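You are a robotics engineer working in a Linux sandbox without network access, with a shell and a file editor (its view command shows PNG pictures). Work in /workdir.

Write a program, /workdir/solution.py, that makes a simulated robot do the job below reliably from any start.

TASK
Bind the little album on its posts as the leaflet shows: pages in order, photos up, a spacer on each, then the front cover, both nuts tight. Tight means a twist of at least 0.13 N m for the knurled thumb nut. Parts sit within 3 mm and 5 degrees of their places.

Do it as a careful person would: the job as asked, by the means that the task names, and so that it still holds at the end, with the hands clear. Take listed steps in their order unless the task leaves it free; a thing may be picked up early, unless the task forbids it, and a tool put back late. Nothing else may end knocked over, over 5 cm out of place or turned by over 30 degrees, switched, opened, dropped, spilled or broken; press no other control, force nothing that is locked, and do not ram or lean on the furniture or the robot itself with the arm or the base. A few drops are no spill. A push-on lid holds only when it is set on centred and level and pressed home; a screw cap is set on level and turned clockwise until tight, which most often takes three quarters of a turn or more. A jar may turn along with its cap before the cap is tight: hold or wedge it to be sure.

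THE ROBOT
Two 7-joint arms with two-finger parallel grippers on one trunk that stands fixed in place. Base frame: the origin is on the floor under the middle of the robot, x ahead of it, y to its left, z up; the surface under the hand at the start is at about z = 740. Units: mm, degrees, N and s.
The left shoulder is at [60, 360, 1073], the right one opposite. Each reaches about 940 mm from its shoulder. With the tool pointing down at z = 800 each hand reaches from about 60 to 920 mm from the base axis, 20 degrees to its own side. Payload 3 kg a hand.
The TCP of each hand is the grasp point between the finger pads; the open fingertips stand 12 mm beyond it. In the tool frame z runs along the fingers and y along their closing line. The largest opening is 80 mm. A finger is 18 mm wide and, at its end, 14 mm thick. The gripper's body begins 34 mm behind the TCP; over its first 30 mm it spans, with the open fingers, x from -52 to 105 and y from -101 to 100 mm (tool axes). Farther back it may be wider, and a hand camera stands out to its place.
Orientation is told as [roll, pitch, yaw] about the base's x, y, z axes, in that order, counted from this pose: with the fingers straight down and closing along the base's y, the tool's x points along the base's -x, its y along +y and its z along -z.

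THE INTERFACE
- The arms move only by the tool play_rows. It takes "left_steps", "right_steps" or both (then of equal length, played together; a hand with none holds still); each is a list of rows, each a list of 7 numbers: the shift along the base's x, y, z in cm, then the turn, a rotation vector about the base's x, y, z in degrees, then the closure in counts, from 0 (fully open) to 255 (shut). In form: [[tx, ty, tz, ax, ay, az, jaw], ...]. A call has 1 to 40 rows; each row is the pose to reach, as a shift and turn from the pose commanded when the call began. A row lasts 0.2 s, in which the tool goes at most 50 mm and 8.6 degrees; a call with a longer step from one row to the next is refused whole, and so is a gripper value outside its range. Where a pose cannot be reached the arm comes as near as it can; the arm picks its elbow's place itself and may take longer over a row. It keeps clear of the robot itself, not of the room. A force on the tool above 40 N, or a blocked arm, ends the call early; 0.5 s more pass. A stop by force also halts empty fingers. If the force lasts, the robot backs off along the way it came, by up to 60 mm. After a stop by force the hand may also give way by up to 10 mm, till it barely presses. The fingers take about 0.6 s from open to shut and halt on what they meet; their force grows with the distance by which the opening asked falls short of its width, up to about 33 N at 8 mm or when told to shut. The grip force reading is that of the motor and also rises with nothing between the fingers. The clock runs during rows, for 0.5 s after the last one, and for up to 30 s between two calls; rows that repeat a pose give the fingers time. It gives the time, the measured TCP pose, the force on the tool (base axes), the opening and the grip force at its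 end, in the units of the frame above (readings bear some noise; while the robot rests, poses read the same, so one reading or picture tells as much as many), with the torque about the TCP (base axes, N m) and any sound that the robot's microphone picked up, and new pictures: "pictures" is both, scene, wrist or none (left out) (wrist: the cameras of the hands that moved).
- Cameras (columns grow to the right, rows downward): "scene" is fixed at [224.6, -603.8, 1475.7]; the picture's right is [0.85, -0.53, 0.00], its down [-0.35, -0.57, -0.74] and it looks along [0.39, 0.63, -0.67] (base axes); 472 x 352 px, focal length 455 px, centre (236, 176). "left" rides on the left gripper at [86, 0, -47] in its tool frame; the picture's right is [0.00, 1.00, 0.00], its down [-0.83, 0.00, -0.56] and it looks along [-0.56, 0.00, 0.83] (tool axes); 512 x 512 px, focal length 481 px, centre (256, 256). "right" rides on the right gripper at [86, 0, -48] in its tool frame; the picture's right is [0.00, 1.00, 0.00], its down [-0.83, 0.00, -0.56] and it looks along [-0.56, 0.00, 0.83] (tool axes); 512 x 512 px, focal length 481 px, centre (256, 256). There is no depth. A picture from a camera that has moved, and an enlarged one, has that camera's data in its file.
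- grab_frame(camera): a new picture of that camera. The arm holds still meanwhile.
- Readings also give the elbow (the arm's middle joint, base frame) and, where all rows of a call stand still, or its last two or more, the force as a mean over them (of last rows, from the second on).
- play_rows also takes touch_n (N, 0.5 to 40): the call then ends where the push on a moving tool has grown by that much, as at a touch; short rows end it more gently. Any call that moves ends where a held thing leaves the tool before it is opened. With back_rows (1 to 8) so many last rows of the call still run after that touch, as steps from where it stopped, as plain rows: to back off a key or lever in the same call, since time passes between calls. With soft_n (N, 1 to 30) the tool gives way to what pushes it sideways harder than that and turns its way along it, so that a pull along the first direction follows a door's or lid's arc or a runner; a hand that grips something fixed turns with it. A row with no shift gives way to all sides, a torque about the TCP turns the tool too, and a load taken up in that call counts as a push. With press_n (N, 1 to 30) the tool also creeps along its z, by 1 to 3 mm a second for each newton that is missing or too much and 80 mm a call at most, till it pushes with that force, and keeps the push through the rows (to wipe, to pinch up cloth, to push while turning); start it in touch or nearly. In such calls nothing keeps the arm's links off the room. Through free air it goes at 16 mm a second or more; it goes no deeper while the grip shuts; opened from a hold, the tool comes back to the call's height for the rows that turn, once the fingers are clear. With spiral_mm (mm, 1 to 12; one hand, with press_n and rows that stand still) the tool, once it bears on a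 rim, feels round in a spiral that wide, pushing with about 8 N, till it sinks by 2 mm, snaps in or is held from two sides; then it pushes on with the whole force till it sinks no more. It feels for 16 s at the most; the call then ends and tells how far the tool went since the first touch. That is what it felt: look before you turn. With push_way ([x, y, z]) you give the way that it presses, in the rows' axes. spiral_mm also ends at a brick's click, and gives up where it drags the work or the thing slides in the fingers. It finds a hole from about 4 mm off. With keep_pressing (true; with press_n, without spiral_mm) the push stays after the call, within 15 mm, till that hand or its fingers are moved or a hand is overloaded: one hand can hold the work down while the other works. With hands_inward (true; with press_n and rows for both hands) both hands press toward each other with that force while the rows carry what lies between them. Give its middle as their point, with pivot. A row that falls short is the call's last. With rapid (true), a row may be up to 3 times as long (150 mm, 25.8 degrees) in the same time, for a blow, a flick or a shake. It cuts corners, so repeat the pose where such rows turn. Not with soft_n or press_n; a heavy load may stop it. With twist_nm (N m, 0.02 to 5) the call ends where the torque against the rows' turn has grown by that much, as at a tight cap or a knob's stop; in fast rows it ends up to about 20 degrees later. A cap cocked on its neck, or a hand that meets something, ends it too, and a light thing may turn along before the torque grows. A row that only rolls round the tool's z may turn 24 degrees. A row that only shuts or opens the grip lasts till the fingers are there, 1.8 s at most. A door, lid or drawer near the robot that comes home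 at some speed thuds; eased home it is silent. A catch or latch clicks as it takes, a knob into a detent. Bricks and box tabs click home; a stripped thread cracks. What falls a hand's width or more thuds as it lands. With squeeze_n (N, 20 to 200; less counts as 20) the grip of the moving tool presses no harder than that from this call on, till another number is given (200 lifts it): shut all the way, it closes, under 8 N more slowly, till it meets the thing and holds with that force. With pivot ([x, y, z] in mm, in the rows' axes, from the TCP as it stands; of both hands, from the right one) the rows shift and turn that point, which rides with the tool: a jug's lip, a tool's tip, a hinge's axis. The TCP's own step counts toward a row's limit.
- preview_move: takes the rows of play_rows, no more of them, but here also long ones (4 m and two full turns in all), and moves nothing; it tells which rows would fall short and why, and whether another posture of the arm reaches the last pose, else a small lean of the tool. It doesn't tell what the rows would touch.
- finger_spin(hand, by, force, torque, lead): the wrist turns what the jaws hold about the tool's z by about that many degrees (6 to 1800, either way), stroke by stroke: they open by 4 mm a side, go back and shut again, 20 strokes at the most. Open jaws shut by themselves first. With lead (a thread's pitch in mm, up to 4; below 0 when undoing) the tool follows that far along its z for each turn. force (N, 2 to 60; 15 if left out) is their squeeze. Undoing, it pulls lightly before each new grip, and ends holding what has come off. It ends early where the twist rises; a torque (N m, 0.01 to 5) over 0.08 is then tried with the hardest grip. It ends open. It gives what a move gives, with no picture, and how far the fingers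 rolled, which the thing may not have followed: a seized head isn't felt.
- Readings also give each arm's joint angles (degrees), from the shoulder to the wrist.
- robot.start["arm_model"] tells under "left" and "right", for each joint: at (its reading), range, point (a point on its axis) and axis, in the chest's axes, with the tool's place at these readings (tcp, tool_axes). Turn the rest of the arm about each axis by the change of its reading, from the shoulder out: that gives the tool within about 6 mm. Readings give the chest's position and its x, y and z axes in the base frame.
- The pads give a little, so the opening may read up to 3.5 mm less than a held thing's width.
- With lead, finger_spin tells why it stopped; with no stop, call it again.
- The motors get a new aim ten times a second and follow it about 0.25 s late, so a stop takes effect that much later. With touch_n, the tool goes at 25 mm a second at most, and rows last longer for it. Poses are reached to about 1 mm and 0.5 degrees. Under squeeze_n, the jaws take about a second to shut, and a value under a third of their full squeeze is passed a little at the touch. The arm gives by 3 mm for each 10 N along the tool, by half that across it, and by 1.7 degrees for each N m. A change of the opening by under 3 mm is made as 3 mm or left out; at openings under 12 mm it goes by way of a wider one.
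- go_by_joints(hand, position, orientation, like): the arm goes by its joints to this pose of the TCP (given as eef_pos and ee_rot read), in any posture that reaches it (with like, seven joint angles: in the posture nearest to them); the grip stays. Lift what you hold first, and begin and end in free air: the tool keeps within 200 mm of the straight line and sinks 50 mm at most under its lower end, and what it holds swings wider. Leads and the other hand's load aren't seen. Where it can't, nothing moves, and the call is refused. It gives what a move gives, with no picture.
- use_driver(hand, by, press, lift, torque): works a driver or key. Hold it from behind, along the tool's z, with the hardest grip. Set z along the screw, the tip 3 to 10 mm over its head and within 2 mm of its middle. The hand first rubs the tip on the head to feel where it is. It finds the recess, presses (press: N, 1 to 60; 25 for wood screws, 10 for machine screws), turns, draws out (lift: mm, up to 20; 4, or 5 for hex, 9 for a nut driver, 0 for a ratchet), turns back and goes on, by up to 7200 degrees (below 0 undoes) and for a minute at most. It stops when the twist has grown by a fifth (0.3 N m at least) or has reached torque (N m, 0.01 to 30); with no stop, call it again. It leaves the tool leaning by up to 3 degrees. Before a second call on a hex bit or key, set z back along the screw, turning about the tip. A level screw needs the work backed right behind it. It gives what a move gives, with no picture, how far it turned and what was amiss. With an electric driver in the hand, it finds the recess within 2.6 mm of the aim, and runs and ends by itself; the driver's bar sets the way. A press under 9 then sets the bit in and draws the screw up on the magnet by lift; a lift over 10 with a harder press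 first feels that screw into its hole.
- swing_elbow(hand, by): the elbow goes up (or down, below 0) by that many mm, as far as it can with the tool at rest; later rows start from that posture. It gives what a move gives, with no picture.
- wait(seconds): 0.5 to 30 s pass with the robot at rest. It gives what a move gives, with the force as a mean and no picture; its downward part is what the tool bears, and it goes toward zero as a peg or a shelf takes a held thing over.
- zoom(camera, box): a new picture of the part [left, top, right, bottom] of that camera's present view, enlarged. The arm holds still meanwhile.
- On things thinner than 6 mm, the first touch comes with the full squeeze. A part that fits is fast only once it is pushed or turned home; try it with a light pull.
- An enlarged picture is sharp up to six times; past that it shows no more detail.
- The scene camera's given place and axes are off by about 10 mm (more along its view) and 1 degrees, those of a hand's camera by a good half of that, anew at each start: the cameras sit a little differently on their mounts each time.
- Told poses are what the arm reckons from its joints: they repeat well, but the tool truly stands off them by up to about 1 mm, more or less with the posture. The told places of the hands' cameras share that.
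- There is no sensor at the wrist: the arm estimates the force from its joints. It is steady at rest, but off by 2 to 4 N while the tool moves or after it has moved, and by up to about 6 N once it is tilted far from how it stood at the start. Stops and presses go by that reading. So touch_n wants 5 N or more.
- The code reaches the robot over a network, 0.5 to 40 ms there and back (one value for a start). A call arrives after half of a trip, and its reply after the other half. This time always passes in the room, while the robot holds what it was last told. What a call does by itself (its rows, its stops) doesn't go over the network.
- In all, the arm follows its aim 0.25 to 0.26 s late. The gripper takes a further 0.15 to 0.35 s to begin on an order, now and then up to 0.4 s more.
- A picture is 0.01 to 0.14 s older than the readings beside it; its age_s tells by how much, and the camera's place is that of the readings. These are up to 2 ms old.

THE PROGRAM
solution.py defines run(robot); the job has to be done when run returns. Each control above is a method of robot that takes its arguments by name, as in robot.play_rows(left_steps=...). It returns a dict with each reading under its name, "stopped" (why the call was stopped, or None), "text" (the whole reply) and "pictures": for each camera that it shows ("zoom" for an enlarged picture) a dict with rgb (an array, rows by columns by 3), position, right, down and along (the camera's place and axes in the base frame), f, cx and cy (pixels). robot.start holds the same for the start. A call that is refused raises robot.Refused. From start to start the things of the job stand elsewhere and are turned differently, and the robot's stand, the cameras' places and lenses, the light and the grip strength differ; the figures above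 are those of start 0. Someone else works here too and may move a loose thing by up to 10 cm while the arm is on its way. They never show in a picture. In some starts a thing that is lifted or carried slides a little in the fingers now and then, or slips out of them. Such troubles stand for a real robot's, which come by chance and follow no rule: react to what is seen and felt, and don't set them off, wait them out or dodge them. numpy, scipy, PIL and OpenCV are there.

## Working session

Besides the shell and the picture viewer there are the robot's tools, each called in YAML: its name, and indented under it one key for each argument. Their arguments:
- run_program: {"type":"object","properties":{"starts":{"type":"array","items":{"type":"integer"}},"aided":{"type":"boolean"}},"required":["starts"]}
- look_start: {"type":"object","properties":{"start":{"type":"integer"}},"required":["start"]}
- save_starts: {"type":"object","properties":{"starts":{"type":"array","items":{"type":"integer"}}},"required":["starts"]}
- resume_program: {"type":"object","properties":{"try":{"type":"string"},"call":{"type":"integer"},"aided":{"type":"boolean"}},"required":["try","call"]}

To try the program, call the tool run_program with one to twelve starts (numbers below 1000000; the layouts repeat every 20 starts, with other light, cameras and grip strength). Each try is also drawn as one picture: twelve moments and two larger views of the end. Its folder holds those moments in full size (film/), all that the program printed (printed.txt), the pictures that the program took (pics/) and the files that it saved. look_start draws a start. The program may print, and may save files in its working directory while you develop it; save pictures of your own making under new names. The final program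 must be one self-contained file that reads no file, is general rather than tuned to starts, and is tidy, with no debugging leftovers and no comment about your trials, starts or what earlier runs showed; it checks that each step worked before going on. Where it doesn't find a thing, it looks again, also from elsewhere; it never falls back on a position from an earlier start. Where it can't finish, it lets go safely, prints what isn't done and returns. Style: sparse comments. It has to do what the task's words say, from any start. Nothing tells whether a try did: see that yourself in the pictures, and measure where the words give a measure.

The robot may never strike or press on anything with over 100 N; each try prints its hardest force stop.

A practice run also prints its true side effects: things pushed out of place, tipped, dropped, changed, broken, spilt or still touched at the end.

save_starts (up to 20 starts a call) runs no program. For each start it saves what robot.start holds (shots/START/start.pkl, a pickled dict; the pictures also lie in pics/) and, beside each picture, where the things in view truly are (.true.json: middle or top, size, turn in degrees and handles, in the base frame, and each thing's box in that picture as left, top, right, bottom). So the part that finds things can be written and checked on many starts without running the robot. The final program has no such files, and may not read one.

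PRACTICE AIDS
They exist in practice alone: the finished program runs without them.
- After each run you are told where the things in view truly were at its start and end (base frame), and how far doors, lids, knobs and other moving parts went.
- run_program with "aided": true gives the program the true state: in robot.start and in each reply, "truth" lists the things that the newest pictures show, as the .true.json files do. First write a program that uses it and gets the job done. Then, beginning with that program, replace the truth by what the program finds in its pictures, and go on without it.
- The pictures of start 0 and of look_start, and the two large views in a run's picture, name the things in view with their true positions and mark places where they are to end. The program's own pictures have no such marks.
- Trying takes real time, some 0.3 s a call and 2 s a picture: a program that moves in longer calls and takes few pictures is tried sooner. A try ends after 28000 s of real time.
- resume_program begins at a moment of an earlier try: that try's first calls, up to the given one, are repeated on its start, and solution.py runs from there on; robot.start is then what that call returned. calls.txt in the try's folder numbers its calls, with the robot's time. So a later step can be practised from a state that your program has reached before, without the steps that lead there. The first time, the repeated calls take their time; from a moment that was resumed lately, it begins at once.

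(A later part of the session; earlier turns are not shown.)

```bash
cd /workdir; sed -n 620,1200p solution.py
```

```text
        T = pose(pic['position'], np.column_stack([pic['right'], pic['down'], pic['along']])) @ inv(MOUNT[self.hand])
        self.looks += 1
        k = max(0.25, 1 / self.looks)
        self.shift += k * (T[:3, 3] - self.reading[:3, 3] - self.shift)
        self.skew += k * (untwist(pose(R=T[:3, :3] @ self.reading[:3, :3].T))[3:] - self.skew)

    def view_of(self, pic):
        tool = self.tool
        w = self.width / 2
        boxes = [[(x, s * y, z) for x in (-a, a) for y in ys for z in zs] for s in (-1, 1)
                 for a, ys, zs in ((10.5, (w - 2.5, w + 16), (-12, TIPS + 1)), (13, (w + 1, w + 32), (-34, -8)))]
        view = View(pic, self.fix, self.grey, [apply(tool, b) for b in boxes])
        view.tool = view.told @ inv(MOUNT[self.hand])
        return view

    def look(self):
        pic = self.robot.grab_frame(camera=self.hand)['pictures'][self.hand]
        self.note_camera(pic)
        return self.view_of(pic)

    def posture(self, T):
        """How far the wrist is from the shoulder, and the last joint's angle, for a tool pose."""
        z = T[:3, 2]
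        flange = T[:3, 3] - 207 * z - self.shoulder
        wrist = flange
        for _ in range(4):
            d = np.linalg.norm(wrist)
            bend = np.arccos(np.clip((d * d + 393 ** 2 - 327 ** 2) / (2 * d * 393), -1, 1)) + 0.21
            ray = wrist / d
            forearm = ray * np.cos(bend) - unit(UP - ray * ray[2]) * np.sin(bend)
            out = unit(forearm - z * (forearm @ z) + 0.3 * unit(flange * [1, 1, 0]) * max(0, forearm @ z - 0.8) / 0.2)
            wrist = flange - 88 * unit(out - z * (out @ z))
        roll = self.side * np.degrees(np.arctan2(-np.cross(out, -T[:3, 0]) @ z, out @ -T[:3, 0]))
        middle = np.mean(self.roll_range)
        return np.linalg.norm(wrist), middle + wrap(roll - middle)

    def reaches(self, T, spare=0.0):
        stretch, roll = self.posture(T)
        return 230 < stretch < STRETCH - spare and self.roll_range[0] + 10 < roll < self.roll_range[1] - 10

    def within_reach(self, T):
        """The same pose, leaning toward the shoulder as far as the arm needs it to."""
        axis = np.cross(T[:3, 3] - self.shoulder, UP)
        for lean in np.arange(0, 40, 0.5):
            X = pose(T[:3, 3], turn(axis, lean) @ T[:3, :3])
            if self.posture(X)[0] < STRETCH:
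                break
        return X

    def yaw_of(self, T):
        """A pose's yaw, unwound the way the last joint has to turn to get there."""
        yaw = yaw_and_lean(T[:3, :3])[0]
        d = T[:3, 3] - self.shoulder
        near = np.degrees(np.arctan2(d[1], d[0])) + self.side * self.posture(T)[1]
        return near + wrap(yaw - near)

    def line(self, A, B, speed=40.0, spin=8.0):
        """Poses from A to B, drawn toward the shoulder where the straight way is out of reach."""
        ya, yb = self.yaw_of(A), self.yaw_of(B)
        la, lb = yaw_and_lean(A[:3, :3])[1], yaw_and_lean(B[:3, :3])[1]
        d = B[:3, 3] - A[:3, 3]
        n = int(np.ceil(max(np.linalg.norm(d) / speed, (abs(yb - ya) + np.linalg.norm(lb - la)) / spin, 1e-6)))
        steps = np.ones(n) if n < 3 else np.r_[0.4, np.ones(n - 1), 0.5, 0.1]
        limit = max(STRETCH, self.posture(A)[0], self.posture(B)[0]) + 0.5
        path = []
        for k in np.cumsum(steps) / steps.sum():
            T = pose(A[:3, 3] + k * d, attitude(ya + k * (yb - ya), la + k * (lb - la)))
            path.append(moved(T, max(0, self.posture(T)[0] - limit) * unit((self.shoulder - T[:3, 3]) * [1, 1, 0])))
        return path

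    def play(self, path, **options):
        """Plays poses as rows. Gives why the arm did not get to the last one, or None."""
        while path:
            # The robot takes shifts in tenths of a millimetre.
            path = [pose(self.aim[:3, 3] + np.round((T - self.aim)[:3, 3], 1), T[:3, :3]) for T in path]
            rows = []
            for T in path[:40]:
                w = untwist(pose(R=T[:3, :3] @ self.aim[:3, :3].T))[3:]
                if rows and np.linalg.norm(w) > 160:
                    break
                rows.append([float(v) for v in (*(T[:3, 3] - self.aim[:3, 3]) / 10, *w, self.jaw)])
            try:
                self.take(self.robot.play_rows(**{self.hand + '_steps': rows}, **options))
            except self.robot.Refused as refusal:
                return str(refusal)
            self.aim, path = path[len(rows) - 1], path[len(rows):]
            short = 'out of reach' in self.reply['text'] and np.abs(untwist(inv(self.aim) @ self.tool)).max() > 2
            if self.reply['stopped'] or short:
                self.aim = self.tool
                if self.reply['stopped'] or not path:
                    return self.reply['stopped'] or SHORT
                path = self.line(self.aim, path[0]) + path[1:]
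        return None

    def go(self, *targets, speed=40.0, hold=1, **options):
        path = [self.aim]
        for T in targets:
            path += self.line(path[-1], T, speed)
        return self.play(path[1:] + path[-1:] * hold, **options)

    def unwind(self):
        """Goes back to a posture like that of the start, with the hand staying where it is, pointing down."""
        with contextlib.suppress(self.robot.Refused):
            self.take(self.robot.go_by_joints(hand=self.hand, position=(self.aim[:3, 3] - self.shift).tolist(),
                                              orientation=[0, 0, 0], like=self.robot.start[self.hand + '_joint angles']))
            if self.reply['stopped']:
                self.aim = self.tool

    def holds(self, kind):
        return abs(self.width + 1.2 - width_of(kind)) < 3.4

    def set_jaw(self, width, rows=4, **options):
        self.jaw = self.counts(width)
        return self.play([self.aim] * rows, **options)


def moved(T, d):
    return pose(d) @ T


BOARD_Z, REST_HIGH, JIG_HIGH = 754.0, 10.0, 12.0
PITCH, TIGHT = 0.8, 0.13
EASY = 6.0
COUNTS = {**dict.fromkeys(PAGES + ('cover', 'back'), 1), 'spacer': 5, 'nut': 2}
NAMES = {'cover': 'front cover', 'back': 'back cover', 'spacer': 'spacer', 'nut': 'nut'}


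class Trouble(Exception):
    pass


class Part:
    def __init__(self, kind, T):
        self.kind, self.T, self.sure = kind, T, False

    def grasp(self, G):
        """The tool's pose for a grip. Where the part slopes across its width, the hand stays upright."""
        return upright(self.T, self.kind) @ G


def upright(T, kind):
    """A part's pose, rolled level about its length and lowered to its lower edge."""
    slope = np.arctan2(T[2, 1], T[2, 2])
    return moved(T @ pose(R=turn([1, 0, 0], -np.degrees(slope))), -abs(np.sin(slope)) * width_of(kind) / 2 * UP)


def name_of(kind):
    return NAMES.get(kind.split()[0], kind.split()[0] + ' page')


def level(T, z=None):
    return pose([T[0, 3], T[1, 3], T[2, 3] if z is None else z], turn(UP, heading(T)))


def slab(T, x, y, z, step=4.0):
    """Points all over a rectangle of a frame."""
    gx, gy = (np.linspace(a, b, int((b - a) / step) + 2) for a, b in (x, y))
    return apply(T, np.stack(np.meshgrid(gx, gy, [z]), -1).reshape(-1, 3))


def shape_of(part):
    a, b = length_of(part.kind) / 2, width_of(part.kind) / 2
    top = thickness_of(part.kind)
    photos = [slab(part.T, (-70, 70), (-26, 7), top + PHOTO)] if part.kind in PAGES else []
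    return np.concatenate([slab(part.T, (-a, a), (-b, b), z) for z in (0, top)] + photos)


def sunk(part, points, floor):
    """How far a sighted pose lies inside the floor or the things under it."""
    Q = apply(inv(part.T), points)
    under = np.all(np.abs(Q[:, :2]) < [length_of(part.kind) / 2 - 2, width_of(part.kind) / 2 - 2], 1) & (Q[:, 2] < 4)
    return max(Q[under, 2].max(initial=0), floor - shape_of(part)[:, 2].min())


def room_under(tool, narrow, wide, points, floor):
    """How far the hand could sink before it meets points or floor, the jaws anywhere between two widths."""
    Q = apply(inv(tool), points)
    a, b = narrow / 2, wide / 2
    boxes = [(-52, 105, -101, 101, -34)]
    for half, y0, y1, z in ((9, a, b + 14, TIPS), (13, a + 2, b + 32, -8)):
        boxes += [(-half, half, y0, y1, z), (-half, half, -y1, -y0, z)]
    room = np.inf
    for x0, x1, y0, y1, z in boxes:
        under = (Q[:, 0] > x0 - 2) & (Q[:, 0] < x1 + 2) & (Q[:, 1] > y0 - 2) & (Q[:, 1] < y1 + 2)
        corners = apply(tool, [(x, y, z) for x in (x0, x1) for y in (y0, y1)])
        room = min(room, Q[under, 2].min(initial=np.inf) - z, corners[:, 2].min() - floor)
    return room


def lowered(tool, points, floor, most):
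    """A pose of the shut hand, let down toward points or floor by `most` at the most, and how far that is."""
    depth = 0.0
    for _ in range(5):
        room = room_under(moved(tool, -depth * UP), 0, 0, points, floor) - 1
        if abs(room) < 0.3 or room > 0 and depth == most:
            return moved(tool, -depth * UP), depth
        depth = min(most, depth + room * -tool[2, 2])
    return tool, -np.inf


def grip_pose(kind, along, spin, lean, cant, under):
    """The tool in a part's frame. It leans about its closing line and cants about the part's length."""
    R = turn([1, 0, 0], cant) @ turn(UP, spin) @ turn([0, 1, 0], lean) @ DOWN
    t = thickness_of(kind)
    return pose(np.array([along, 0, t / 2]) - (TIPS - under - t / 2) * R[:, 2], R)


@functools.cache
def grips_for(kind):
    """All ways to hold a part, the plainest first, as (cost, tool in the part's frame, whether it is deep)."""
    if kind == 'nut':
        options = [(along, spin, lean, 0, under, 0.4 * (-under - 2) + abs(along)) for along in (0, 4, -4)
                   for spin in range(0, 360, 15) for lean in (0, 8, -8, 16, -16, 26, -26, 35) for under in (-2, -4, -6)]
    else:
        depths = {8: 0, 6: 1, 4: 2.5, 2: 4, 0.5: 6, -0.6: 8}
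        alongs = (0, 17, -17, 54, -54, 66, -66) if kind == 'spacer' else (0, 15, -15, 30, -30, 45, -45, 58, -58)
        # a shallow grip that leans holds by the fingers' lower corners
        options = [(along, spin, lean, cant, under - 9 * np.tan(np.radians(abs(lean))) * (under < 1), depths[under])
                   for along in alongs for spin in (0, 180) for lean in (0, 6, -6, 12, -12, 18, -18, 26, -26, 35)
                   for cant in (0, 2.5, -2.5, 5, -5) for under in depths
                   if under - width_of(kind) / 2 * np.sin(np.radians(abs(cant))) > -0.7]
    grips = []
    for along, spin, lean, cant, under, cost in options:
        G = grip_pose(kind, along, 0, lean, cant, under)
        in_view = LENGTH / 2 - along * G[0, 0]
        cost += 0.03 * abs(along) + 0.12 * abs(lean) + 0.5 * abs(cant) + 0.08 * max(0, 55 - in_view)
        grips.append((cost, pose(R=turn(UP, spin)) @ G, kind == 'nut' or under > 1))
    return sorted(grips, key=lambda grip: grip[0])


class Job:
    def __init__(self, robot):
        self.robot = robot
        self.arms = [Arm(robot, hand) for hand in ('right', 'left')]
        self.parts, self.rests = [], []
        self.album, self.cover, self.height = None, None, thickness_of('back')
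        self.active, self.target, self.held = None, None, None
        self.stack, self.twists, self.futile, self.doubt = ['back'], {}, [], False
        self.chance = np.random.default_rng(0)

    # Moving

    @staticmethod
    def move(arm, *targets, **options):
        stop = arm.go(*targets, **options)
        if stop:
            raise Trouble(f'the {arm.hand} arm stopped: {stop[:110]}')

    def travel(self, arm, T, **options):
        """Goes to a pose over the top of everything on the board, with the other arm out of the way."""
        if self.active is not arm:
            for other in self.arms:
                if other is not arm:
                    self.park(other)
            self.active = arm
        self.cross(arm, T, **options)

    @staticmethod
    def cross(arm, T, **options):
        high = arm.floor + 95
        way = [moved(X, (high - X[2, 3]) * UP) for X in (arm.aim, T) if X[2, 3] < high]
        stop = arm.go(*way, T, **options)
        if stop and stop != SHORT:
            raise Trouble(f'the {arm.hand} arm stopped: {stop[:110]}')

    def park(self, arm):
        T = pose([430, 470 * arm.side, 1060], attitude(0))
        if np.abs(arm.aim - T).max() > 0.1:
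            self.cross(arm, T)
        if abs(arm.joints[0]) > 40 and np.abs(arm.aim - T).max() < 0.1:
            arm.unwind()

    def freshen(self, arm):
        """The hand's told place is less true once the arm has wound far from the posture it was calibrated in."""
        if abs(arm.joints[0]) > 60:
            self.park(arm)

    def home_in(self, arm, target, holes, close):
        """Comes down to a pose, and again with a corrected aim while the holes (tool frame) are off."""
        aim = target
        for tries in range(12):
            self.move(arm, moved(aim, 6 * UP), speed=10, hold=0)
            self.move(arm, aim, speed=3)
            miss = np.linalg.norm((apply(arm.tool, holes) - apply(target, holes))[:, :2], axis=1).max()
            if miss < close + 0.03 * tries or aim[2, 3] < target[2, 3] - 1.5:
                break
            aim = aim @ twist(0.5 * untwist(inv(arm.tool) @ target))

    # Looking

    def overview(self, arm, x, y):
        self.travel(arm, pose([x, y, 1130], attitude(0, (0, 12))))
        view = arm.look()
        if arm.grey is None:
            arm.grey = view.grey
        return view

    def sightings(self, view, kinds, centre, half, floor):
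        found = []
        for kind in kinds:
            z = floor + (0 if kind == 'nut' else REST_HIGH)
            for score, T in spot_parts(view, kind, centre, half, z, COUNTS[kind] + 1, 2.0 if kind == 'nut' else 3.0):
                if kind == 'nut':
                    T, fit = fit_part([view], kind, T, (6, 6, 1, 0.1, 0.1, 0.1), (5, 3, 1.5, 1.0))
                else:
                    T, fit = fit_part([view], kind, T, (8, 8, 8, 3, 3, 8), (7, 4, 2.5, 1.6, 1.0))
                if score > 0.55 and fit > 0.6 and not (kind == 'nut' and self.behind_post(view, T)):
                    found.append((score + fit, Part(kind, T)))
        return found

    def behind_post(self, view, T):
        """Whether a spot is seen in line with the tip of a post."""
        if self.album is None:
            return False
        tips = self.post_tips(self.album)
        return np.linalg.norm(view.hit(view.px(apply(T, [0, 0, NUT_H / 2])), tips[0, 2] - 4) - tips, axis=1).min() < 16

    def note(self, sightings, known):
        """Adds the best sightings to the known loose parts. A part that was not seen is still reckoned where it was."""
        fresh = [part for _, part in sorted(sightings, key=lambda s: (s[1].kind == 'nut', -s[0]))]
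        old, self.parts = [part for part in self.parts if part not in known], list(known)
        for part in fresh + old:
            others = self.parts + [Part('back', self.album)] if self.album is not None else self.parts
            taken = False
            for other in others:
                x, y, _ = np.abs(apply(inv(other.T), part.T[:3, 3]))
                if part.kind == 'nut' or other.kind == 'back':
                    taken |= x < length_of(other.kind) / 2 + 5 and y < width_of(other.kind) / 2 + 5 and (
                        part in fresh or other.kind == 'nut')
                elif other.kind == part.kind:
                    taken |= x < 60 and y < width_of(other.kind) / 2 + 5 and abs(other.T[:3, 0] @ part.T[:3, 0]) > 0.97
            have = sum(other.kind.split()[0] == part.kind.split()[0] for other in self.parts)
            if not taken and have + self.stack.count(part.kind.split()[0]) < COUNTS[part.kind.split()[0]]:
                self.parts.append(part)

    def survey(self, shift=(0, 0), known=()):
        """Looks over the whole board for the parts that are still loose."""
        right, left = self.arms
        kinds = [kind for kind in COUNTS if self.stack.count(kind) < COUNTS[kind]] + ['back'] * (self.album is None)
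        spots = [(left, 520, 200), (right, 520, -360), (right, 520, -80)]
        if self.album is not None:
            x, y = self.album[:2, 3] + [-130, 0]
            spots = [(left, x, y + 270), (left if y > -50 else right, x, y), (right, x, y - 270)]
        found = []
        for arm, x, y in spots:
            view = self.overview(arm, x + shift[0], y + shift[1])
            found += self.sightings(view, kinds, view.hit(view.c + [0, -30], arm.floor), 270, arm.floor)
        backs = [s for s in found if s[1].kind == 'back']
        if backs:
            self.album = level(max(backs, key=lambda s: s[0])[1].T, BOARD_Z + JIG_HIGH)
        self.note([s for s in found if s[1].kind != 'back'], known)

    def read_leaflet(self, arm):
        x, y = self.album[:2, 3]
        for back, aside in ((60, 0), (90, -50), (90, 50), (20, 0)):
            self.travel(arm, arm.within_reach(pose([x - back, y + aside, 1120], attitude(0, (0, -20)))))
            view = arm.look()
            order = page_order(view, self.album[:3, 3] + [210, 0, 0])
            if order:
                return order
        raise Trouble('the leaflet could not be read')

    def calibrate(self, arm):
        """Finds how the camera sits on the hand, and the board's height, by looking at the parts from several sides."""
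        pages = [part for part in self.parts if width_of(part.kind) > 30]
        page = min(pages, key=lambda part: np.linalg.norm(part.T[:2, 3] - [620, 250 * arm.side]))
        x, y = page.T[:2, 3]
        own = -90 * arm.side
        views = []
        for yaw, back, high, pitch in ((0, -55, 170, 25), (0, -5, 140, 0), (-0.7 * own, 10, 135, 0), (own, 15, 135, 0)):
            self.travel(arm, pose([x, y, arm.floor + high] + attitude(yaw)[:, 0] * back, attitude(yaw, (0, pitch))), hold=2)
            views.append(arm.look())
        seen = []
        for view in views:
            for part in self.parts:
                if part.kind != 'nut' and view.shows(view.px(apply(part.T, outline(part.kind)[0]))).mean() > 0.45:
                    T, fit = fit_part([view], part.kind, part.T, (12, 12, 8, 1.5, 1.5, 3), COARSE, (35, 35, 15, 0, 0, 4))
                    if fit > 0.75:
                        seen.append((part, part_edges(view, part.kind, T, 0.7)))
        parts = list({part: 0 for part, _ in seen})

        def place(part, x):
            i = 6 + 4 * parts.index(part)
            return pose(part.T[:3, 3] + x[i:i + 3], turn(UP, heading(part.T) + x[i + 3]))

        def residuals(x):
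            for view in views:
                view.set_fix(twist(x[:6]))
            return np.concatenate([e.misfit(place(part, x)) for part, e in seen]), np.concatenate([e.w for _, e in seen])

        sigma = np.r_[8, 8, 8, 1, 1, 1, [20, 20, 20, 5] * len(parts)]
        x0 = solve(residuals, np.zeros(len(sigma)), sigma, 30, 4)
        x = x0 + solve(lambda v: residuals(x0 + v), -x0, sigma, 1.2)
        arm.fix = twist(x[:6])
        arm.floor = np.median([place(part, x)[2, 3] for part in parts]) - REST_HIGH
        self.feel_board(arm, page)

    def feel_board(self, arm, page):
        """Feels the board with the fingertips beside a page, and corrects the camera's height by that."""
        arm.jaw = arm.counts(80)
        if not self.locate(arm, page):
            return
        flip = 180 * (arm.side * page.T[1, 0] > 0)
        T = level(page.T, arm.floor) @ grip_pose(page.kind, 0, flip, 0, 0, 0)
        if not arm.reaches(T) or room_under(T, 80, 80, self.obstacles(arm, page), arm.floor - 8) < 6:
            return
        felt = []
        for _ in range(4):
            self.move(arm, moved(T, 18 * UP), moved(T, 5 * UP), speed=10)
            if arm.go(moved(T, -7 * UP), speed=1, touch_n=6):
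                felt.append(arm.tool[2, 3] - TIPS - 0.4 - arm.floor)
            if len(felt) > 1 and abs(felt[-1] - felt[-2]) < 0.6:
                error = np.mean(felt[-2:])
                arm.fix = pose(-error * MOUNT[arm.hand][2, :3]) @ arm.fix
                arm.floor += error
                break
        self.move(arm, moved(T, 30 * UP), speed=10)

    def find_posts(self, arm):
        """Measures the album by its bare posts, with the hand turned as it is when it brings a part."""
        def stand(yaw, eye):
            R = attitude(yaw)
            return arm.within_reach(pose(eye - R @ (MOUNT[arm.hand] @ arm.fix)[:3, 3], R))

        def look(T):
            self.travel(arm, T, hold=2)
            view = arm.look()
            return view

        def fit_posts(views, T, reaches):
            posts = [x for x in (-HOLE_X, HOLE_X) if x not in self.twists]
            return refine(lambda X, reach: [post_edges(v, X, posts, self.height, reach) for v in views], T,
                          (5, 5, 0.01, 0.01, 0.01, 2 if len(posts) > 1 else 0.01), reaches, 15 * len(posts))

        self.freshen(arm)
        T = level(self.album, arm.floor + JIG_HIGH)
        if all(other.album is None for other in self.arms):
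            view = look(stand(0, T[:3, 3] + [-95, 0, 175]))
            T = fit_part([view], 'back', T, (12, 12, 0.1, 0.01, 0.01, 3), COARSE, (30, 30, 0, 0, 0, 5))[0]
            T = max((fit_posts([view], T @ pose(R=turn(UP, a)), (3, 1.6, 1.0)) for a in (0, 180)), key=lambda f: f[1])[0]
        end = arm.side * np.sign(T[1, 0])
        for away in (88, 100, 76):
            stands = [stand(heading(T) + 90 + 90 * end, apply(T, [end * away, y, POST_TOP + 97])) for y in (22, -18)]
            if tilt(stands[0]) > 24:
                return
            found, fit = fit_posts([look(X) for X in stands], T, (5, 3, 1.6, 1.0, 0.7))
            if fit > 0.4:
                self.album = arm.album = found
                return
        raise Trouble('the posts are not in sight')

    def locate(self, arm, part, reaches=COARSE):
        """Looks at a part from where the arm is, and says whether it lies about where it was."""
        view = arm.look()
        if part.kind == 'nut':
            T, fit = fit_part([view], 'nut', level(part.T), (8, 8, 0.1, 0.1, 0.1, 0.1), reaches, (35, 35, 0, 0, 0, 0))
        else:
            T, fit = fit_part([view], part.kind, part.T, (8, 8, 5, 3, 3, 8), reaches, (35, 35, 8, 0, 0, 25))
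        if fit > 0.55:
            part.T = level(T) if tilt(T) < 2.5 else T
            for rest in self.rests:
                if rest.kind == part.kind and not rest.sure and np.linalg.norm(rest.T[:3, 3] - T[:3, 3]) < 8:
                    rest.T, rest.sure = level(T), True
        return fit > 0.55

    def in_hand(self, arm, part):
        """The pose of the held part in the tool's frame."""
        kind, name = part.kind, name_of(part.kind)
        if not arm.holds(kind):
            raise Trouble(f'the {name} is not in the fingers')
        view = arm.look()
        T, fit = fit_held(view, kind, self.held)
        slide = untwist(inv(view.tool @ self.held) @ T)
        if fit > 0.35:
            self.held = inv(view.tool) @ T
            if np.abs(slide)[[0, 4]].max() > 10:
                raise Trouble(f'the {name} slid in the fingers')
        elif kind != 'nut':
            raise Trouble(f'the {name} is not seen well in the fingers')
        return self.held

    # Planning

    def obstacles(self, arm, skip=None):
        """Points on the album, the loose parts, their rests and the space where the leaflet stands."""
        A = level(self.album, arm.floor + JIG_HIGH)
        points = [slab(A, (-74, 74), (-29, 29), self.height)] + [slab(A, x, (-38, 38), 4) for x in ((-83, -52), (52, 83))]
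        points += [slab(A, (x - 3, x + 3), (17, 23), POST_TOP) for x in (-HOLE_X, HOLE_X)]
        points += [shape_of(part) for part in self.parts if part is not skip]
        if self.stack[-1] in PAGES:
            points.append(slab(A, (-70, 70), (-26, 7), self.height + PHOTO))
        for rest in self.rests:
            y = 13 if rest.kind == 'spacer' else 21
            points += [slab(level(rest.T, arm.floor), (x - 4, x + 4), (-y, y), REST_HIGH) for x in (-35, 35)]
        points += [slab(pose(A[:3, 3] + [165, 0, 0], turn([0, 1, 0], -63)), (-10, 280), (-270, 270), 0, 12)]
        return np.concatenate(points)

    def seats(self, arm, kind, post=None):
        """The poses in which a part may end on the stack."""
        if kind == 'nut':
            return [arm.album @ pose([post, hole_y('back'), POST_TOP - 5], turn(UP, a)) for a in range(0, 360, 30)]
        return [arm.album @ pose([0, hole_y('back') - hole_y(kind), self.height], turn(UP, a))
                for a in ((0, 180) if kind == 'spacer' else (0,))]

    @staticmethod
    def strain(arm, T):
        """How awkward a tool pose is; infinite out of reach."""
        if not arm.reaches(T):
            return np.inf
        stretch, roll = arm.posture(T)
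        return 0.004 * max(0, -T[1, 3] * arm.side) + 0.004 * abs(roll - 45) + 0.01 * max(0, stretch - 680)

    def repeats(self, T):
        """How often a grip or push at this pose has been tried in vain on the present part."""
        return sum(np.linalg.norm((X - T)[:3, 3]) < 12 and np.trace(X[:3, :3].T @ T[:3, :3]) > 2.85 for X in self.futile)

    def best_seat(self, arm, seats, G, start):
        """The cost of the best seat and its number. The camera is to be on the arm's own side."""
        costs = []
        for T in seats:
            X = T @ G
            turned = 1 - arm.side * X[1, 0]
            if len(seats) > 2 or turned < 1:
                costs.append(self.strain(arm, X) + turned + 0.6 * (1 - X[:3, 0] @ start[:3, 0]))
            else:
                costs.append(np.inf)
        return min(costs), int(np.argmin(costs))

    def plan(self, part, post=None, bound=np.inf, direct=True, arms=None, skip=None):
        """The best (cost, arm, grip) that takes a part, and if direct also brings it to the album."""
        best = (bound, None, None)
        size, slope = width_of(part.kind), abs(part.T[2, 1])
        for arm in arms or self.arms:
            if slope > (0.26 if size > 30 else 0.47) or direct and (arm.album is None or slope > 0.06):
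                continue
            points = self.obstacles(arm, skip or part)
            points = points[np.linalg.norm(points - part.T[:3, 3], axis=1) < 230]
            frame = moved(part.grasp(np.eye(4)), sunk(part, points, arm.floor) * UP)
            seats = self.seats(arm, part.kind, post) if direct else None
            for cost, G, deep in grips_for(part.kind):
                if cost >= best[0]:
                    break
                T = frame @ G
                cost += self.strain(arm, T) + 5 * self.repeats(T) if deep or not direct else np.inf
                if cost < best[0] and direct:
                    cost += self.best_seat(arm, seats, G, T)[0]
                if cost < best[0] and room_under(T, size + 4, size + 12, points, arm.floor) > 0.3:
                    best = (cost, arm, G)
        return best

    def places(self, arm, part):
        """The poses in which a part can lie on a free pair of rests, or a nut on the bare board."""
        if part.kind == 'nut':
            taken = cKDTree(self.obstacles(arm, part)[:, :2])
            spots = level(self.album, arm.floor)[:3, 3] + [(x, y, 0) for x in (-110, -80) for y in range(-120, 121, 40)]
            return [pose(p, turn(UP, yaw)) for p in spots if taken.query(p[:2])[0] > 24 for yaw in range(0, 360, 30)]
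        others = [shape_of(other) for other in self.parts if other is not part]
        rests = [rest for rest in self.rests if rest.sure and width_of(rest.kind) >= width_of(part.kind) and
                 all(np.any(np.abs(apply(inv(rest.T), P))[:, :2] > [80, width_of(part.kind) / 2 + 22], axis=1).all()
                     for P in others)]
        high = REST_HIGH + PHOTO * (part.kind in map(UNDERSIDE.get, PAGES))
        return [level(rest.T, arm.floor + high) @ pose(R=turn(UP, flip)) for rest in rests for flip in (0, 180)]

    def on_rests(self, part):
        offsets = [np.abs(apply(inv(rest.T), part.T[:3, 3])) for rest in self.rests]
        return tilt(part.T) < 5 and any(np.all(offset < [30, 30, 4]) for offset in offsets)

    def relay(self, part, bound):
        """The best (cost, arm, grip, place) that brings a part to free rests, from where it can go to the album."""
        best = (bound, None, None, None)
        size = width_of(part.kind)
        for arm in self.arms:
            taking, _, G = self.plan(part, bound=best[0] - 3, direct=False, arms=[arm])
            points = self.obstacles(arm, part)
            for T in self.places(arm, part) if G is not None else ():
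                cost = 3 + taking + self.strain(arm, T @ G) + 0.004 * np.linalg.norm(T[:3, 3] - part.T[:3, 3])
                cost += 0.3 * (1 - T[:3, 0] @ part.T[:3, 0])
                if cost < best[0] and room_under(T @ G, size + 4, size + 10, points, arm.floor) > 0.3:
                    onward, other, _ = self.plan(Part(part.kind, T), bound=best[0] - cost, skip=part)
                    if other:
                        best = (cost + onward, arm, G, T)
```

```bash
cd /workdir; sed -n 1200,1560p solution.py
```

```text
                        best = (cost + onward, arm, G, T)
        return best

    def straddle(self, part):
        """An arm and a pose, in the part's frame, from which the farther finger can draw the end of a far part in."""
        size = width_of(part.kind)
        arm = min(self.arms, key=lambda arm: np.linalg.norm(arm.shoulder - part.T[:3, 3]))
        points = self.obstacles(arm, part)
        for skew in (0, 10, -10, 15, -15, 20, -20):
            span = size / np.cos(np.radians(skew)) + 18 * abs(np.tan(np.radians(skew)))
            for _, G, _ in grips_for(part.kind):
                if abs(G[2, 1]) < 0.05 and (abs(G[0, 3]) > 40 or part.kind == 'nut'):
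                    T = part.grasp(pose(G[:3, 3], turn(UP, skew) @ G[:3, :3]))
                    way = T[:3, 1] * np.sign(T[:3, 1] @ (arm.shoulder - T[:3, 3]))
                    T = moved(T, (38 - span / 2) * way)
                    if arm.reaches(T) and room_under(T, size + 4, 80, points, arm.floor) > 0.5:
                        return arm, inv(part.grasp(np.eye(4))) @ T
        return None, None

    def pushes(self, arm, part):
        """Ways for the shut fingers to push a part by an edge, as (how much freer it would lie, poses, the push)."""
        a, b = length_of(part.kind) / 2, width_of(part.kind) / 2
        points = self.obstacles(arm, part)
        points = points[np.linalg.norm(points - part.T[:3, 3], axis=1) < 260]
        T = moved(part.T, sunk(part, points, arm.floor) * UP)
        shape, flat = slab(T, (-a, a), (-b, b), 0), level(T)
        rests = np.array([rest.T[:2, 3] for rest in self.rests])

        def lie(P):
            """How hemmed in the part would be at points P, and which obstacles it would be up against."""
            apart, i = cKDTree(P[:, :2]).query(points[:, :2], distance_upper_bound=40)
            middle = P[:, :2].mean(0)
            far = min(np.linalg.norm(middle - other.shoulder[:2]) for other in self.arms) - 680
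            out = np.abs(middle - np.clip(middle, rests.min(0), rests.max(0))).sum()
            crowd = np.maximum(0, 1 - apart / 40).sum() + 15 * out + 3 * max(0, far)
            return crowd, (apart < 3) & (points[:, 2] > P[np.minimum(i, len(P) - 1), 2] + 1.5)

        before, touched = lie(shape)
        spots = [(k * a, s * b, 0, -s) for s in (-1, 1) for k in (0, 0.45, -0.45, 0.85, -0.85)]
        for x, y, dx, dy in spots + [(a, 0, -1, 0), (-a, 0, 1, 0)]:
            way, edge = flat[:3, :2] @ [dx, dy], apply(T, [x, y, 0]) + thickness_of(part.kind) * T[2, 2] * UP
            lever = x * abs(dy) / (a * a / 3)
            share = (1 + lever * apply(inv(flat), shape)[:, :1]) / (1 + lever * x)
            push = pose(edge, turn(UP, np.degrees(np.arctan2(way[1], way[0]))))
            gains, tried = [], self.repeats(push)
            for s in range(0, 106, 5):
                crowd, met = lie(shape + s * share * way)
                gains.append((before - crowd) * 0.3 ** tried - 40 * tried - 0.3 * s)
                if (met & ~touched).sum() > 3 and s > 5:
                    break
            for yaw, lean, aside in itertools.product(range(0, 360, 90), (0, 15, 30), {0, dx, -dx}):
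                R = turn(UP, heading(flat) + yaw) @ turn([0, 1, 0], lean) @ DOWN
                R = arm.within_reach(pose(edge + TIPS * UP, R))[:3, :3]
                tips = np.array([(u, v, TIPS) for u in (-9, 9) for v in (-14, 14)]) @ R.T
                low = tips[tips[:, 2] < tips[:, 2].min() + 2]
                middle = low.mean(0)
                shift = aside * (((low - middle) @ flat[:3, 1]).max() + b - 7) * flat[:3, 1]
                X = pose(edge + shift - middle - (((tips - middle) @ way).max() + 7) * way, R)
                path, least = [], 1.5
                for i in range(len(gains) + 1):
                    step, depth = lowered(moved(X, 5 * i * way), points, arm.floor, 20 - 0.45 * tilt(X))
                    if depth < least or not arm.reaches(step, -3) or not path and room_under(step, 0, 0, shape, 0) < 0:
                        break
                    path, least = path + [step], max(least, depth - 1)
                    if i >= 3:
                        yield gains[i - 1] - 2 * tilt(X) - 30 * abs(aside), path, push

    # Handling

    def approach(self, arm, part, G, opening):
        """Brings the open fingers down around a part. Stays above it, and says so, if it lies otherwise than planned."""
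        name, planned = name_of(part.kind), part.T
        self.freshen(arm)
        arm.jaw = arm.counts(opening)
        self.travel(arm, arm.within_reach(moved(part.grasp(G), 100 * UP + 6 * part.grasp(G)[:3, 0])))
        for height in (20, 0):
            if not self.locate(arm, part):
                raise Trouble(f'the {name} is not where it was')
            T = part.grasp(G)
            if not arm.reaches(T, -3) or np.abs(untwist(inv(planned) @ part.T)).max() > 4:
                return False
            if height:
                self.move(arm, moved(T, height * UP))
        T = moved(T, np.clip(0.3 - room_under(T, opening, opening, self.obstacles(arm, part), arm.floor), 0, 3) * UP)
        if arm.go(T, speed=6, touch_n=8) and arm.tool[2, 3] > T[2, 3] + 2.5:
            self.futile.append(T)
            raise Trouble(f'the fingers met something beside the {name}')
        return True

    def draw_in(self, arm, part):
        way = arm.aim[:3, 1] * [1, 1, 0] * np.sign(arm.aim[:3, 1] @ (arm.shoulder - arm.aim[:3, 3]))
        arm.go(moved(arm.aim, 14 * way), speed=3, touch_n=10)
        arm.set_jaw(width_of(part.kind) + 6)
        arm.set_jaw(80)
        self.move(arm, moved(arm.aim, 15 * UP), arm.within_reach(moved(arm.aim, 100 * UP)), speed=20)
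        if not self.locate(arm, part):
            raise Trouble(f'the {name_of(part.kind)} is not where it was drawn to')

    def shove(self, part):
        """Pushes a part that can't be gripped where it lies to a freer place."""
        options = [(gain + (abs(gain) + 100) * self.chance.uniform(0, 0.3), arm, path, push)
                   for arm in self.arms for gain, path, push in self.pushes(arm, part)]
        if not options:
            raise Trouble(f'the {name_of(part.kind)} is out of reach')
        _, arm, path, push = max(options, key=lambda option: option[0])
        self.futile.append(push)
        arm.jaw = arm.counts(0)
        self.travel(arm, moved(path[0], 70 * UP))
        if not arm.go(path[0], speed=6, touch_n=8) or arm.tool[2, 3] < path[0][2, 3] + 2.5:
            arm.go(*path, speed=3, touch_n=10)
        self.move(arm, moved(arm.aim, 3 * unit((path[0] - path[-1])[:3, 3]) + 3 * UP), moved(arm.aim, 70 * UP), speed=15)
        part.T = moved(part.T, 0.7 * (arm.aim - path[0])[:3, 3] * [1, 1, 0])

    def pick(self, arm, part):
        """Shuts the fingers on a part and lifts it."""
        arm.set_jaw(0, 5)
        if not arm.holds(part.kind):
            self.futile.append(arm.aim)
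            raise Trouble(f'the {name_of(part.kind)} is not in the fingers')
        self.held = inv(arm.tool) @ part.T
        self.in_hand(arm, part)
        self.move(arm, moved(arm.aim, 12 * UP), speed=6, hold=0)

    def turn_over(self, giver, part):
        """Passes a part that is held by its underside to the other hand, which takes it by its face."""
        kind, taker = part.kind.split()[0], next(arm for arm in self.arms if arm is not giver)
        over = pose(thickness_of(kind) * UP, turn([0, 1, 0], 180))
        self.cross(giver, pose([480, 60 * giver.side, giver.floor + 230], attitude(0)))
        self.move(giver, pose([480, 0, giver.floor + 230], attitude(0, (-90 * giver.side, 0))), hold=2)
        face = giver.tool @ self.in_hand(giver, part) @ over
        if kind == 'nut':
            spin = np.degrees(np.arctan2(face[0, 1], face[0, 0]))
            grips = [face @ grip_pose(kind, 0, spin, 0, 0, under) for under in (-6, -7.2, -8.2)]
        else:
            along = apply(inv(face), giver.tool[:3, 3])[0]
            grips = [face @ grip_pose(kind, along - np.copysign(36, along), 180 * (face[0, 0] < 0), 0, 0, 8)]
        taker.jaw = taker.counts(80)
        for grip in () if taker.go(grips[0] @ pose(-70 * UP)) else grips:
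            if not taker.go(grip, speed=8, hold=2, touch_n=10):
                taker.set_jaw(0, 5)
            if taker.holds(kind):
                self.active, self.held, part.kind, part.T = taker, inv(taker.tool) @ face, kind, level(part.T @ over)
                break
            taker.set_jaw(80)
        idle = giver if self.active is taker else taker
        idle.set_jaw(80)
        self.move(idle, idle.aim @ pose(-80 * UP), speed=15)
        self.park(idle)
        self.move(self.active, pose([480, 60 * self.active.side, giver.floor + 230], attitude(0)))
        self.in_hand(self.active, part)

    def let_go(self, arm, kind):
        arm.set_jaw(width_of(kind) + 10)
        self.held = None
        self.move(arm, moved(arm.aim, 15 * UP), moved(arm.aim, 75 * UP), speed=25)

    def carry(self, arm, part, T, via=()):
        """Brings the tool with a held part to a pose, as low over the board as the things on it allow."""
        points, shape, size = self.obstacles(arm, part), shape_of(Part(part.kind, self.held)), width_of(part.kind)
        path = [arm.aim]
        for X in (*via, T):
            path += arm.line(path[-1], X, 14, 7)
        need = []
        for X in path:
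            P = apply(X, shape)
            near = cKDTree(P[:, :2]).query(points[:, :2], distance_upper_bound=16)[0] < np.inf
            need.append(max(points[near, 2].max(initial=arm.floor + REST_HIGH) + 13 - P[:, 2].min(),
                            6 - room_under(X, size, size, points, arm.floor), 0))
        i = np.arange(len(path))
        lifts = (np.minimum(need, 110) - 12 * np.abs(i[:, None] - i)).max(1)
        path = [moved(X, lift * UP) for X, lift in zip(path, lifts)]
        stop = arm.play(arm.line(arm.aim, path[0], 14) + path[1:] + arm.line(path[-1], T, 14) + [T])
        if stop:
            raise Trouble(f'the {arm.hand} arm stopped: {stop[:110]}')

    def set_down(self, arm, part, T, look=True):
        def resting():
            X = arm.tool @ self.held
            if tilt(self.held) > 30:
                return inv(arm.tool) @ level(X, shape_of(Part(part.kind, X))[:, 2].min())
            return inv(arm.tool) @ upright(X, part.kind) if abs(self.held[2, 1]) > 0.11 else self.held

        self.carry(arm, part, moved(T, 15 * UP) @ inv(resting()))
        if look:
            self.in_hand(arm, part)
        end = moved(T, 0.5 * UP) @ inv(resting())
        room = room_under(end, width_of(part.kind), width_of(part.kind) + 10, self.obstacles(arm, part), arm.floor)
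        arm.go(moved(end, np.clip(0.5 - room, 0, 15) * UP), speed=4, touch_n=6)
        part.T = T
        self.let_go(arm, part.kind)

    def thread(self, arm, part):
        """Lowers a held page, spacer or cover over both posts and lets it go just above the stack."""
        kind, size = part.kind, width_of(part.kind)
        seats = self.seats(arm, kind)
        seat = seats[self.best_seat(arm, seats, inv(self.held), arm.aim)[1]]
        tips = moved(seat, (POST_TOP - self.height) * UP)
        holes = [(x, hole_y(kind), 0) for x in (-HOLE_X, HOLE_X)]
        # The way keeps off the narrow strip behind the album, from which a fallen part is hard to get back.
        x, y, _ = apply(inv(arm.album), (arm.aim @ self.held)[:3, 3])
        via = [pose(apply(arm.album, [k, (hole_y(kind) - hole_y('back')) / 2, 0]), seat[:3, :3]) @ inv(self.held)
               for k in (np.copysign(min(abs(x) - 100, 160), x), 0)]
        roundabout = y > 0 and abs(x) > 110 and all(arm.reaches(moved(X, z * UP)) for X in via for z in (0, 66))
        self.carry(arm, part, moved(tips, 14 * UP) @ inv(self.held), via if roundabout else ())
        for aside in (0, 0, 1.5, -1.5):
            H = self.in_hand(arm, part)
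            self.home_in(arm, tips @ pose([aside, 0, 2.5]) @ inv(H), apply(H, holes), 0.45)
            under = arm.album[2, 3] + self.height + PHOTO * (kind == 'spacer')
            drop = max(0, 1.0 - room_under(seat @ inv(H), size, size + 10, self.post_tips(arm.album), under))
            way = POST_TOP + 2.5 - self.height - drop
            start = arm.aim
            stop = arm.go(moved(start, -min(way, 10) * UP), speed=2.5, touch_n=8)
            slid = np.abs(apply(self.in_hand(arm, part), holes) - apply(H, holes)).max()
            if not stop and slid < 2:
                stop = way > 10 and arm.go(moved(start, -way * UP), speed=5, touch_n=12)
                left = (arm.tool @ self.held)[2, 3] - seat[2, 3]
                if left < drop + 4:
                    break
            self.move(arm, moved(start, 10 * UP), speed=8)
        else:
            self.doubt = True
            raise Trouble(f'the {name_of(kind)} does not go on the posts')
        part.T = seat
        self.let_go(arm, kind)

    @staticmethod
    def post_tips(album):
        return apply(album, [(x, hole_y('back'), POST_TOP) for x in (-HOLE_X, HOLE_X)])

    def settle(self, part):
        """Checks that a part lies flat on the stack. One that hangs on the posts is pushed down, and slid to the middle."""
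        kind = part.kind
        arm = self.active if self.active.album is not None else next(arm for arm in self.arms if arm.album is not None)
        seat = max(self.seats(arm, kind), key=lambda T: T[:3, 0] @ part.T[:3, 0])
        R = attitude(heading(seat) + 90 + 90 * arm.side * np.sign(seat[1, 0]))
        above = arm.within_reach(pose(apply(seat, [0, 0, 90]), R))
        for pushes in range(4):
            if pushes or arm is not self.active or np.linalg.norm((arm.aim - above)[:3, 3]) > 80:
                arm.jaw = arm.counts(80)
                self.travel(arm, above)
            view = arm.look()
            T, fit = max((fit_part([view], kind, X, (2, 2, 3, 2, 2, 2), FINE, (2, 2, 8, 8, 6, 1)) for X in (seat, part.T)),
                         key=lambda found: found[1])
            off = untwist(inv(seat) @ T)
            if fit < 0.4 or np.abs(off[[0, 1, 5]]).max() > 3:
                break
            part.T = T
            if off[2] < 3.5 + pushes and np.abs(off[3:]).max() < 3 + pushes:
                return
            spot = apply(T, [np.clip(1000 * T[2, 0], -30, 30), hole_y(kind), thickness_of(kind)])
            R = arm.within_reach(pose(spot, R))[:3, :3]
            touch = pose(spot - TIPS * R[:, 2], R)
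            depth = room_under(touch, 0, 0, self.post_tips(arm.album), seat[2, 3] + thickness_of(kind) - 1.5)
            arm.set_jaw(0)
            self.move(arm, moved(touch, 40 * UP), moved(touch, 8 * UP), speed=20)
            if arm.go(moved(touch, -depth * UP), speed=2, touch_n=7) and pushes:
                arm.go(moved(arm.aim, 1.5 * (seat - T)[:3, 3] * [1, 1, 0]), speed=0.5, hold=3, press_n=10)
                arm.aim = arm.tool
            self.move(arm, moved(touch, 60 * UP), speed=20)
        raise Trouble(f'the {name_of(kind)} is not seen flat on the stack')

    def set_nut(self, arm, part, post):
        seats = self.seats(arm, 'nut', post)
        seat = seats[self.best_seat(arm, seats, inv(self.held), arm.aim)[1]]
        tip = moved(seat, 5 * UP)
        self.carry(arm, part, moved(tip, 14 * UP) @ inv(self.held))
        for grope in (False, True, True):
            H = self.in_hand(arm, part)
            self.home_in(arm, moved(tip, 2.5 * UP) @ inv(H), H[None, :3, 3], 0.3)
            start = arm.aim
            arm.go(moved(start, -10 * UP), speed=1.5, touch_n=6)
            if grope and (tip - arm.tool @ H)[2, 3] < 1.8:
                arm.play([arm.aim] * 3, press_n=8, spiral_mm=4, push_way=[0, 0, -1])
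                arm.aim = arm.tool
            if (tip - arm.tool @ H)[2, 3] > 1.8:
                break
            self.move(arm, moved(start, 10 * UP), speed=8)
        else:
            self.doubt = True
            raise Trouble('the nut does not go on its post')
        part.T = arm.tool @ self.held
        self.twists.pop(post, None)
        arm.set_jaw(2 * NUT_R + 12)
        self.held = None

    def invert(self, arm, nut):
        """Takes a nut that sits loose on the cover by its upper half, and lays it down the other way up."""
        self.move(arm, moved(arm.aim, (nut.T[2, 3] + NUT_H - 4.5 - apply(arm.aim, TIPS * UP)[2]) * UP), speed=4)
        self.pick(arm, nut)
        self.turn_over(arm, nut)
        self.put_back(self.active, nut)

    def nut_on_post(self, arm, T, hand):
        """Looks at a nut on its post, if need be from two sides. `hand` is the tool's pose in the nut's frame."""
        arm.set_jaw(2 * NUT_R + 12, 1)
        views = []
        for side, loose in ((0, 0.5), (40, 3)):
            self.travel(arm, moved(T @ pose(R=turn(UP, side)) @ hand, 30 * UP), speed=25)
            views.append(arm.look())
            found, fit = fit_part(views, 'nut', T, (loose, loose, 4, 0.5, 0.5, 0.1), (5, 3, 1.5, 1.0),
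                                  (2 * loose, 2 * loose, 6, 0, 0, 0))
            if fit > 0.5 and np.linalg.norm((found - T)[:2, 3]) < 2.5 + loose:
                T = pose(found[:3, 3])
                self.move(arm, T @ hand, speed=8)
                return T
        raise Trouble('the nut is not on its post')

    def turner(self, post):
        """The arm that turns the nut on a post with the least lean, its grip in mid-stroke, and half the stroke."""
        arms = sorted((arm for arm in self.arms if arm.album is not None), key=lambda arm: arm is not self.active)
        for lean, half in ((0, 75), (0, 60), (0, 45), (3, 45), (6, 45), (9, 40), (12, 40), (15, 30), (18, 30), (24, 20)):
            for arm in arms:
                p = apply(arm.album, [post, hole_y('back'), self.height])
                for yaw in sorted(range(-180, 180, 10), key=lambda yaw: abs(wrap(yaw + 27 * arm.side))):
                    for G in (grip_pose('nut', 0, yaw, signed, 0, -3.5) for signed in (lean, -lean)):
                        if all(arm.reaches(pose(p, turn(UP, a)) @ G, 3) for a in np.linspace(-half, half, 7)):
                            return arm, G, half
        raise Trouble('the nut is out of reach')

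    @staticmethod
    def stroke(arm, T, G, half, feel=False):
        """Goes back round a nut, grips it and turns clockwise. Feeling, it gives the opening at each small step."""
        def arc(start, end, step):
            return [T @ pose(R=turn(UP, a)) @ G for a in np.linspace(start, end, int(abs(end - start) / step) + 2)]

        step = 240 / (12 + tilt(G))
        arm.jaw = arm.counts(2 * NUT_R + 10)
        stop = arm.play([arm.aim] + arc(heading(inv(T) @ arm.aim @ inv(G)), half, step)[1:], rapid=True)
        if not stop:
            arm.jaw = arm.counts(0)
        widths = []
        for rows in [[X] for X in arc(half, -half, 3)] if feel else [arc(half, -half, step)]:
            stop = stop or arm.play(rows, rapid=True)
            widths.append(arm.width)
        if stop:
            raise Trouble(f'the {arm.hand} arm stopped: {stop[:110]}')
        if not arm.holds('nut'):
            raise Trouble('the nut is not in the fingers')
        return np.array(widths)

    def twist_borne(self, arm, T, G):
        """Loads a nut with a short stroke. The twist is the drop in the resting arm's torque when the jaws open."""
        self.stroke(arm, T, G, 4.5)
        loaded = arm.torque
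        arm.set_jaw(2 * NUT_R + 10, 2)
        return loaded - arm.torque

    def turn_home(self, arm, T, G, half):
        """Turns a nut on till the pads slip round it. Gives the twist that it then holds against."""
        twists, short = [], min(half, 30)
        for _ in range(15):
            for _ in range(1 if twists else 160 // half + 1):
                self.stroke(arm, T, G, half)
            widths = self.stroke(arm, T, G, short, feel=True)
            if np.ptp(widths[1:]) > 0.6:
                # Slipping jaws ride over the knurl. They bite best just past the place where they are narrowest.
                angle = np.linspace(short, -short, len(widths))[2 + uniform_filter1d(widths, 5)[2:-2].argmin()] - 4
                twists.append(np.mean([self.twist_borne(arm, T @ pose(R=turn(UP, angle)), G) for _ in range(5)]))
                if twists[-1] > TIGHT + 0.02 or len(twists) == 4:
                    return twists[-1]
        raise Trouble('the nut does not get tight')
```

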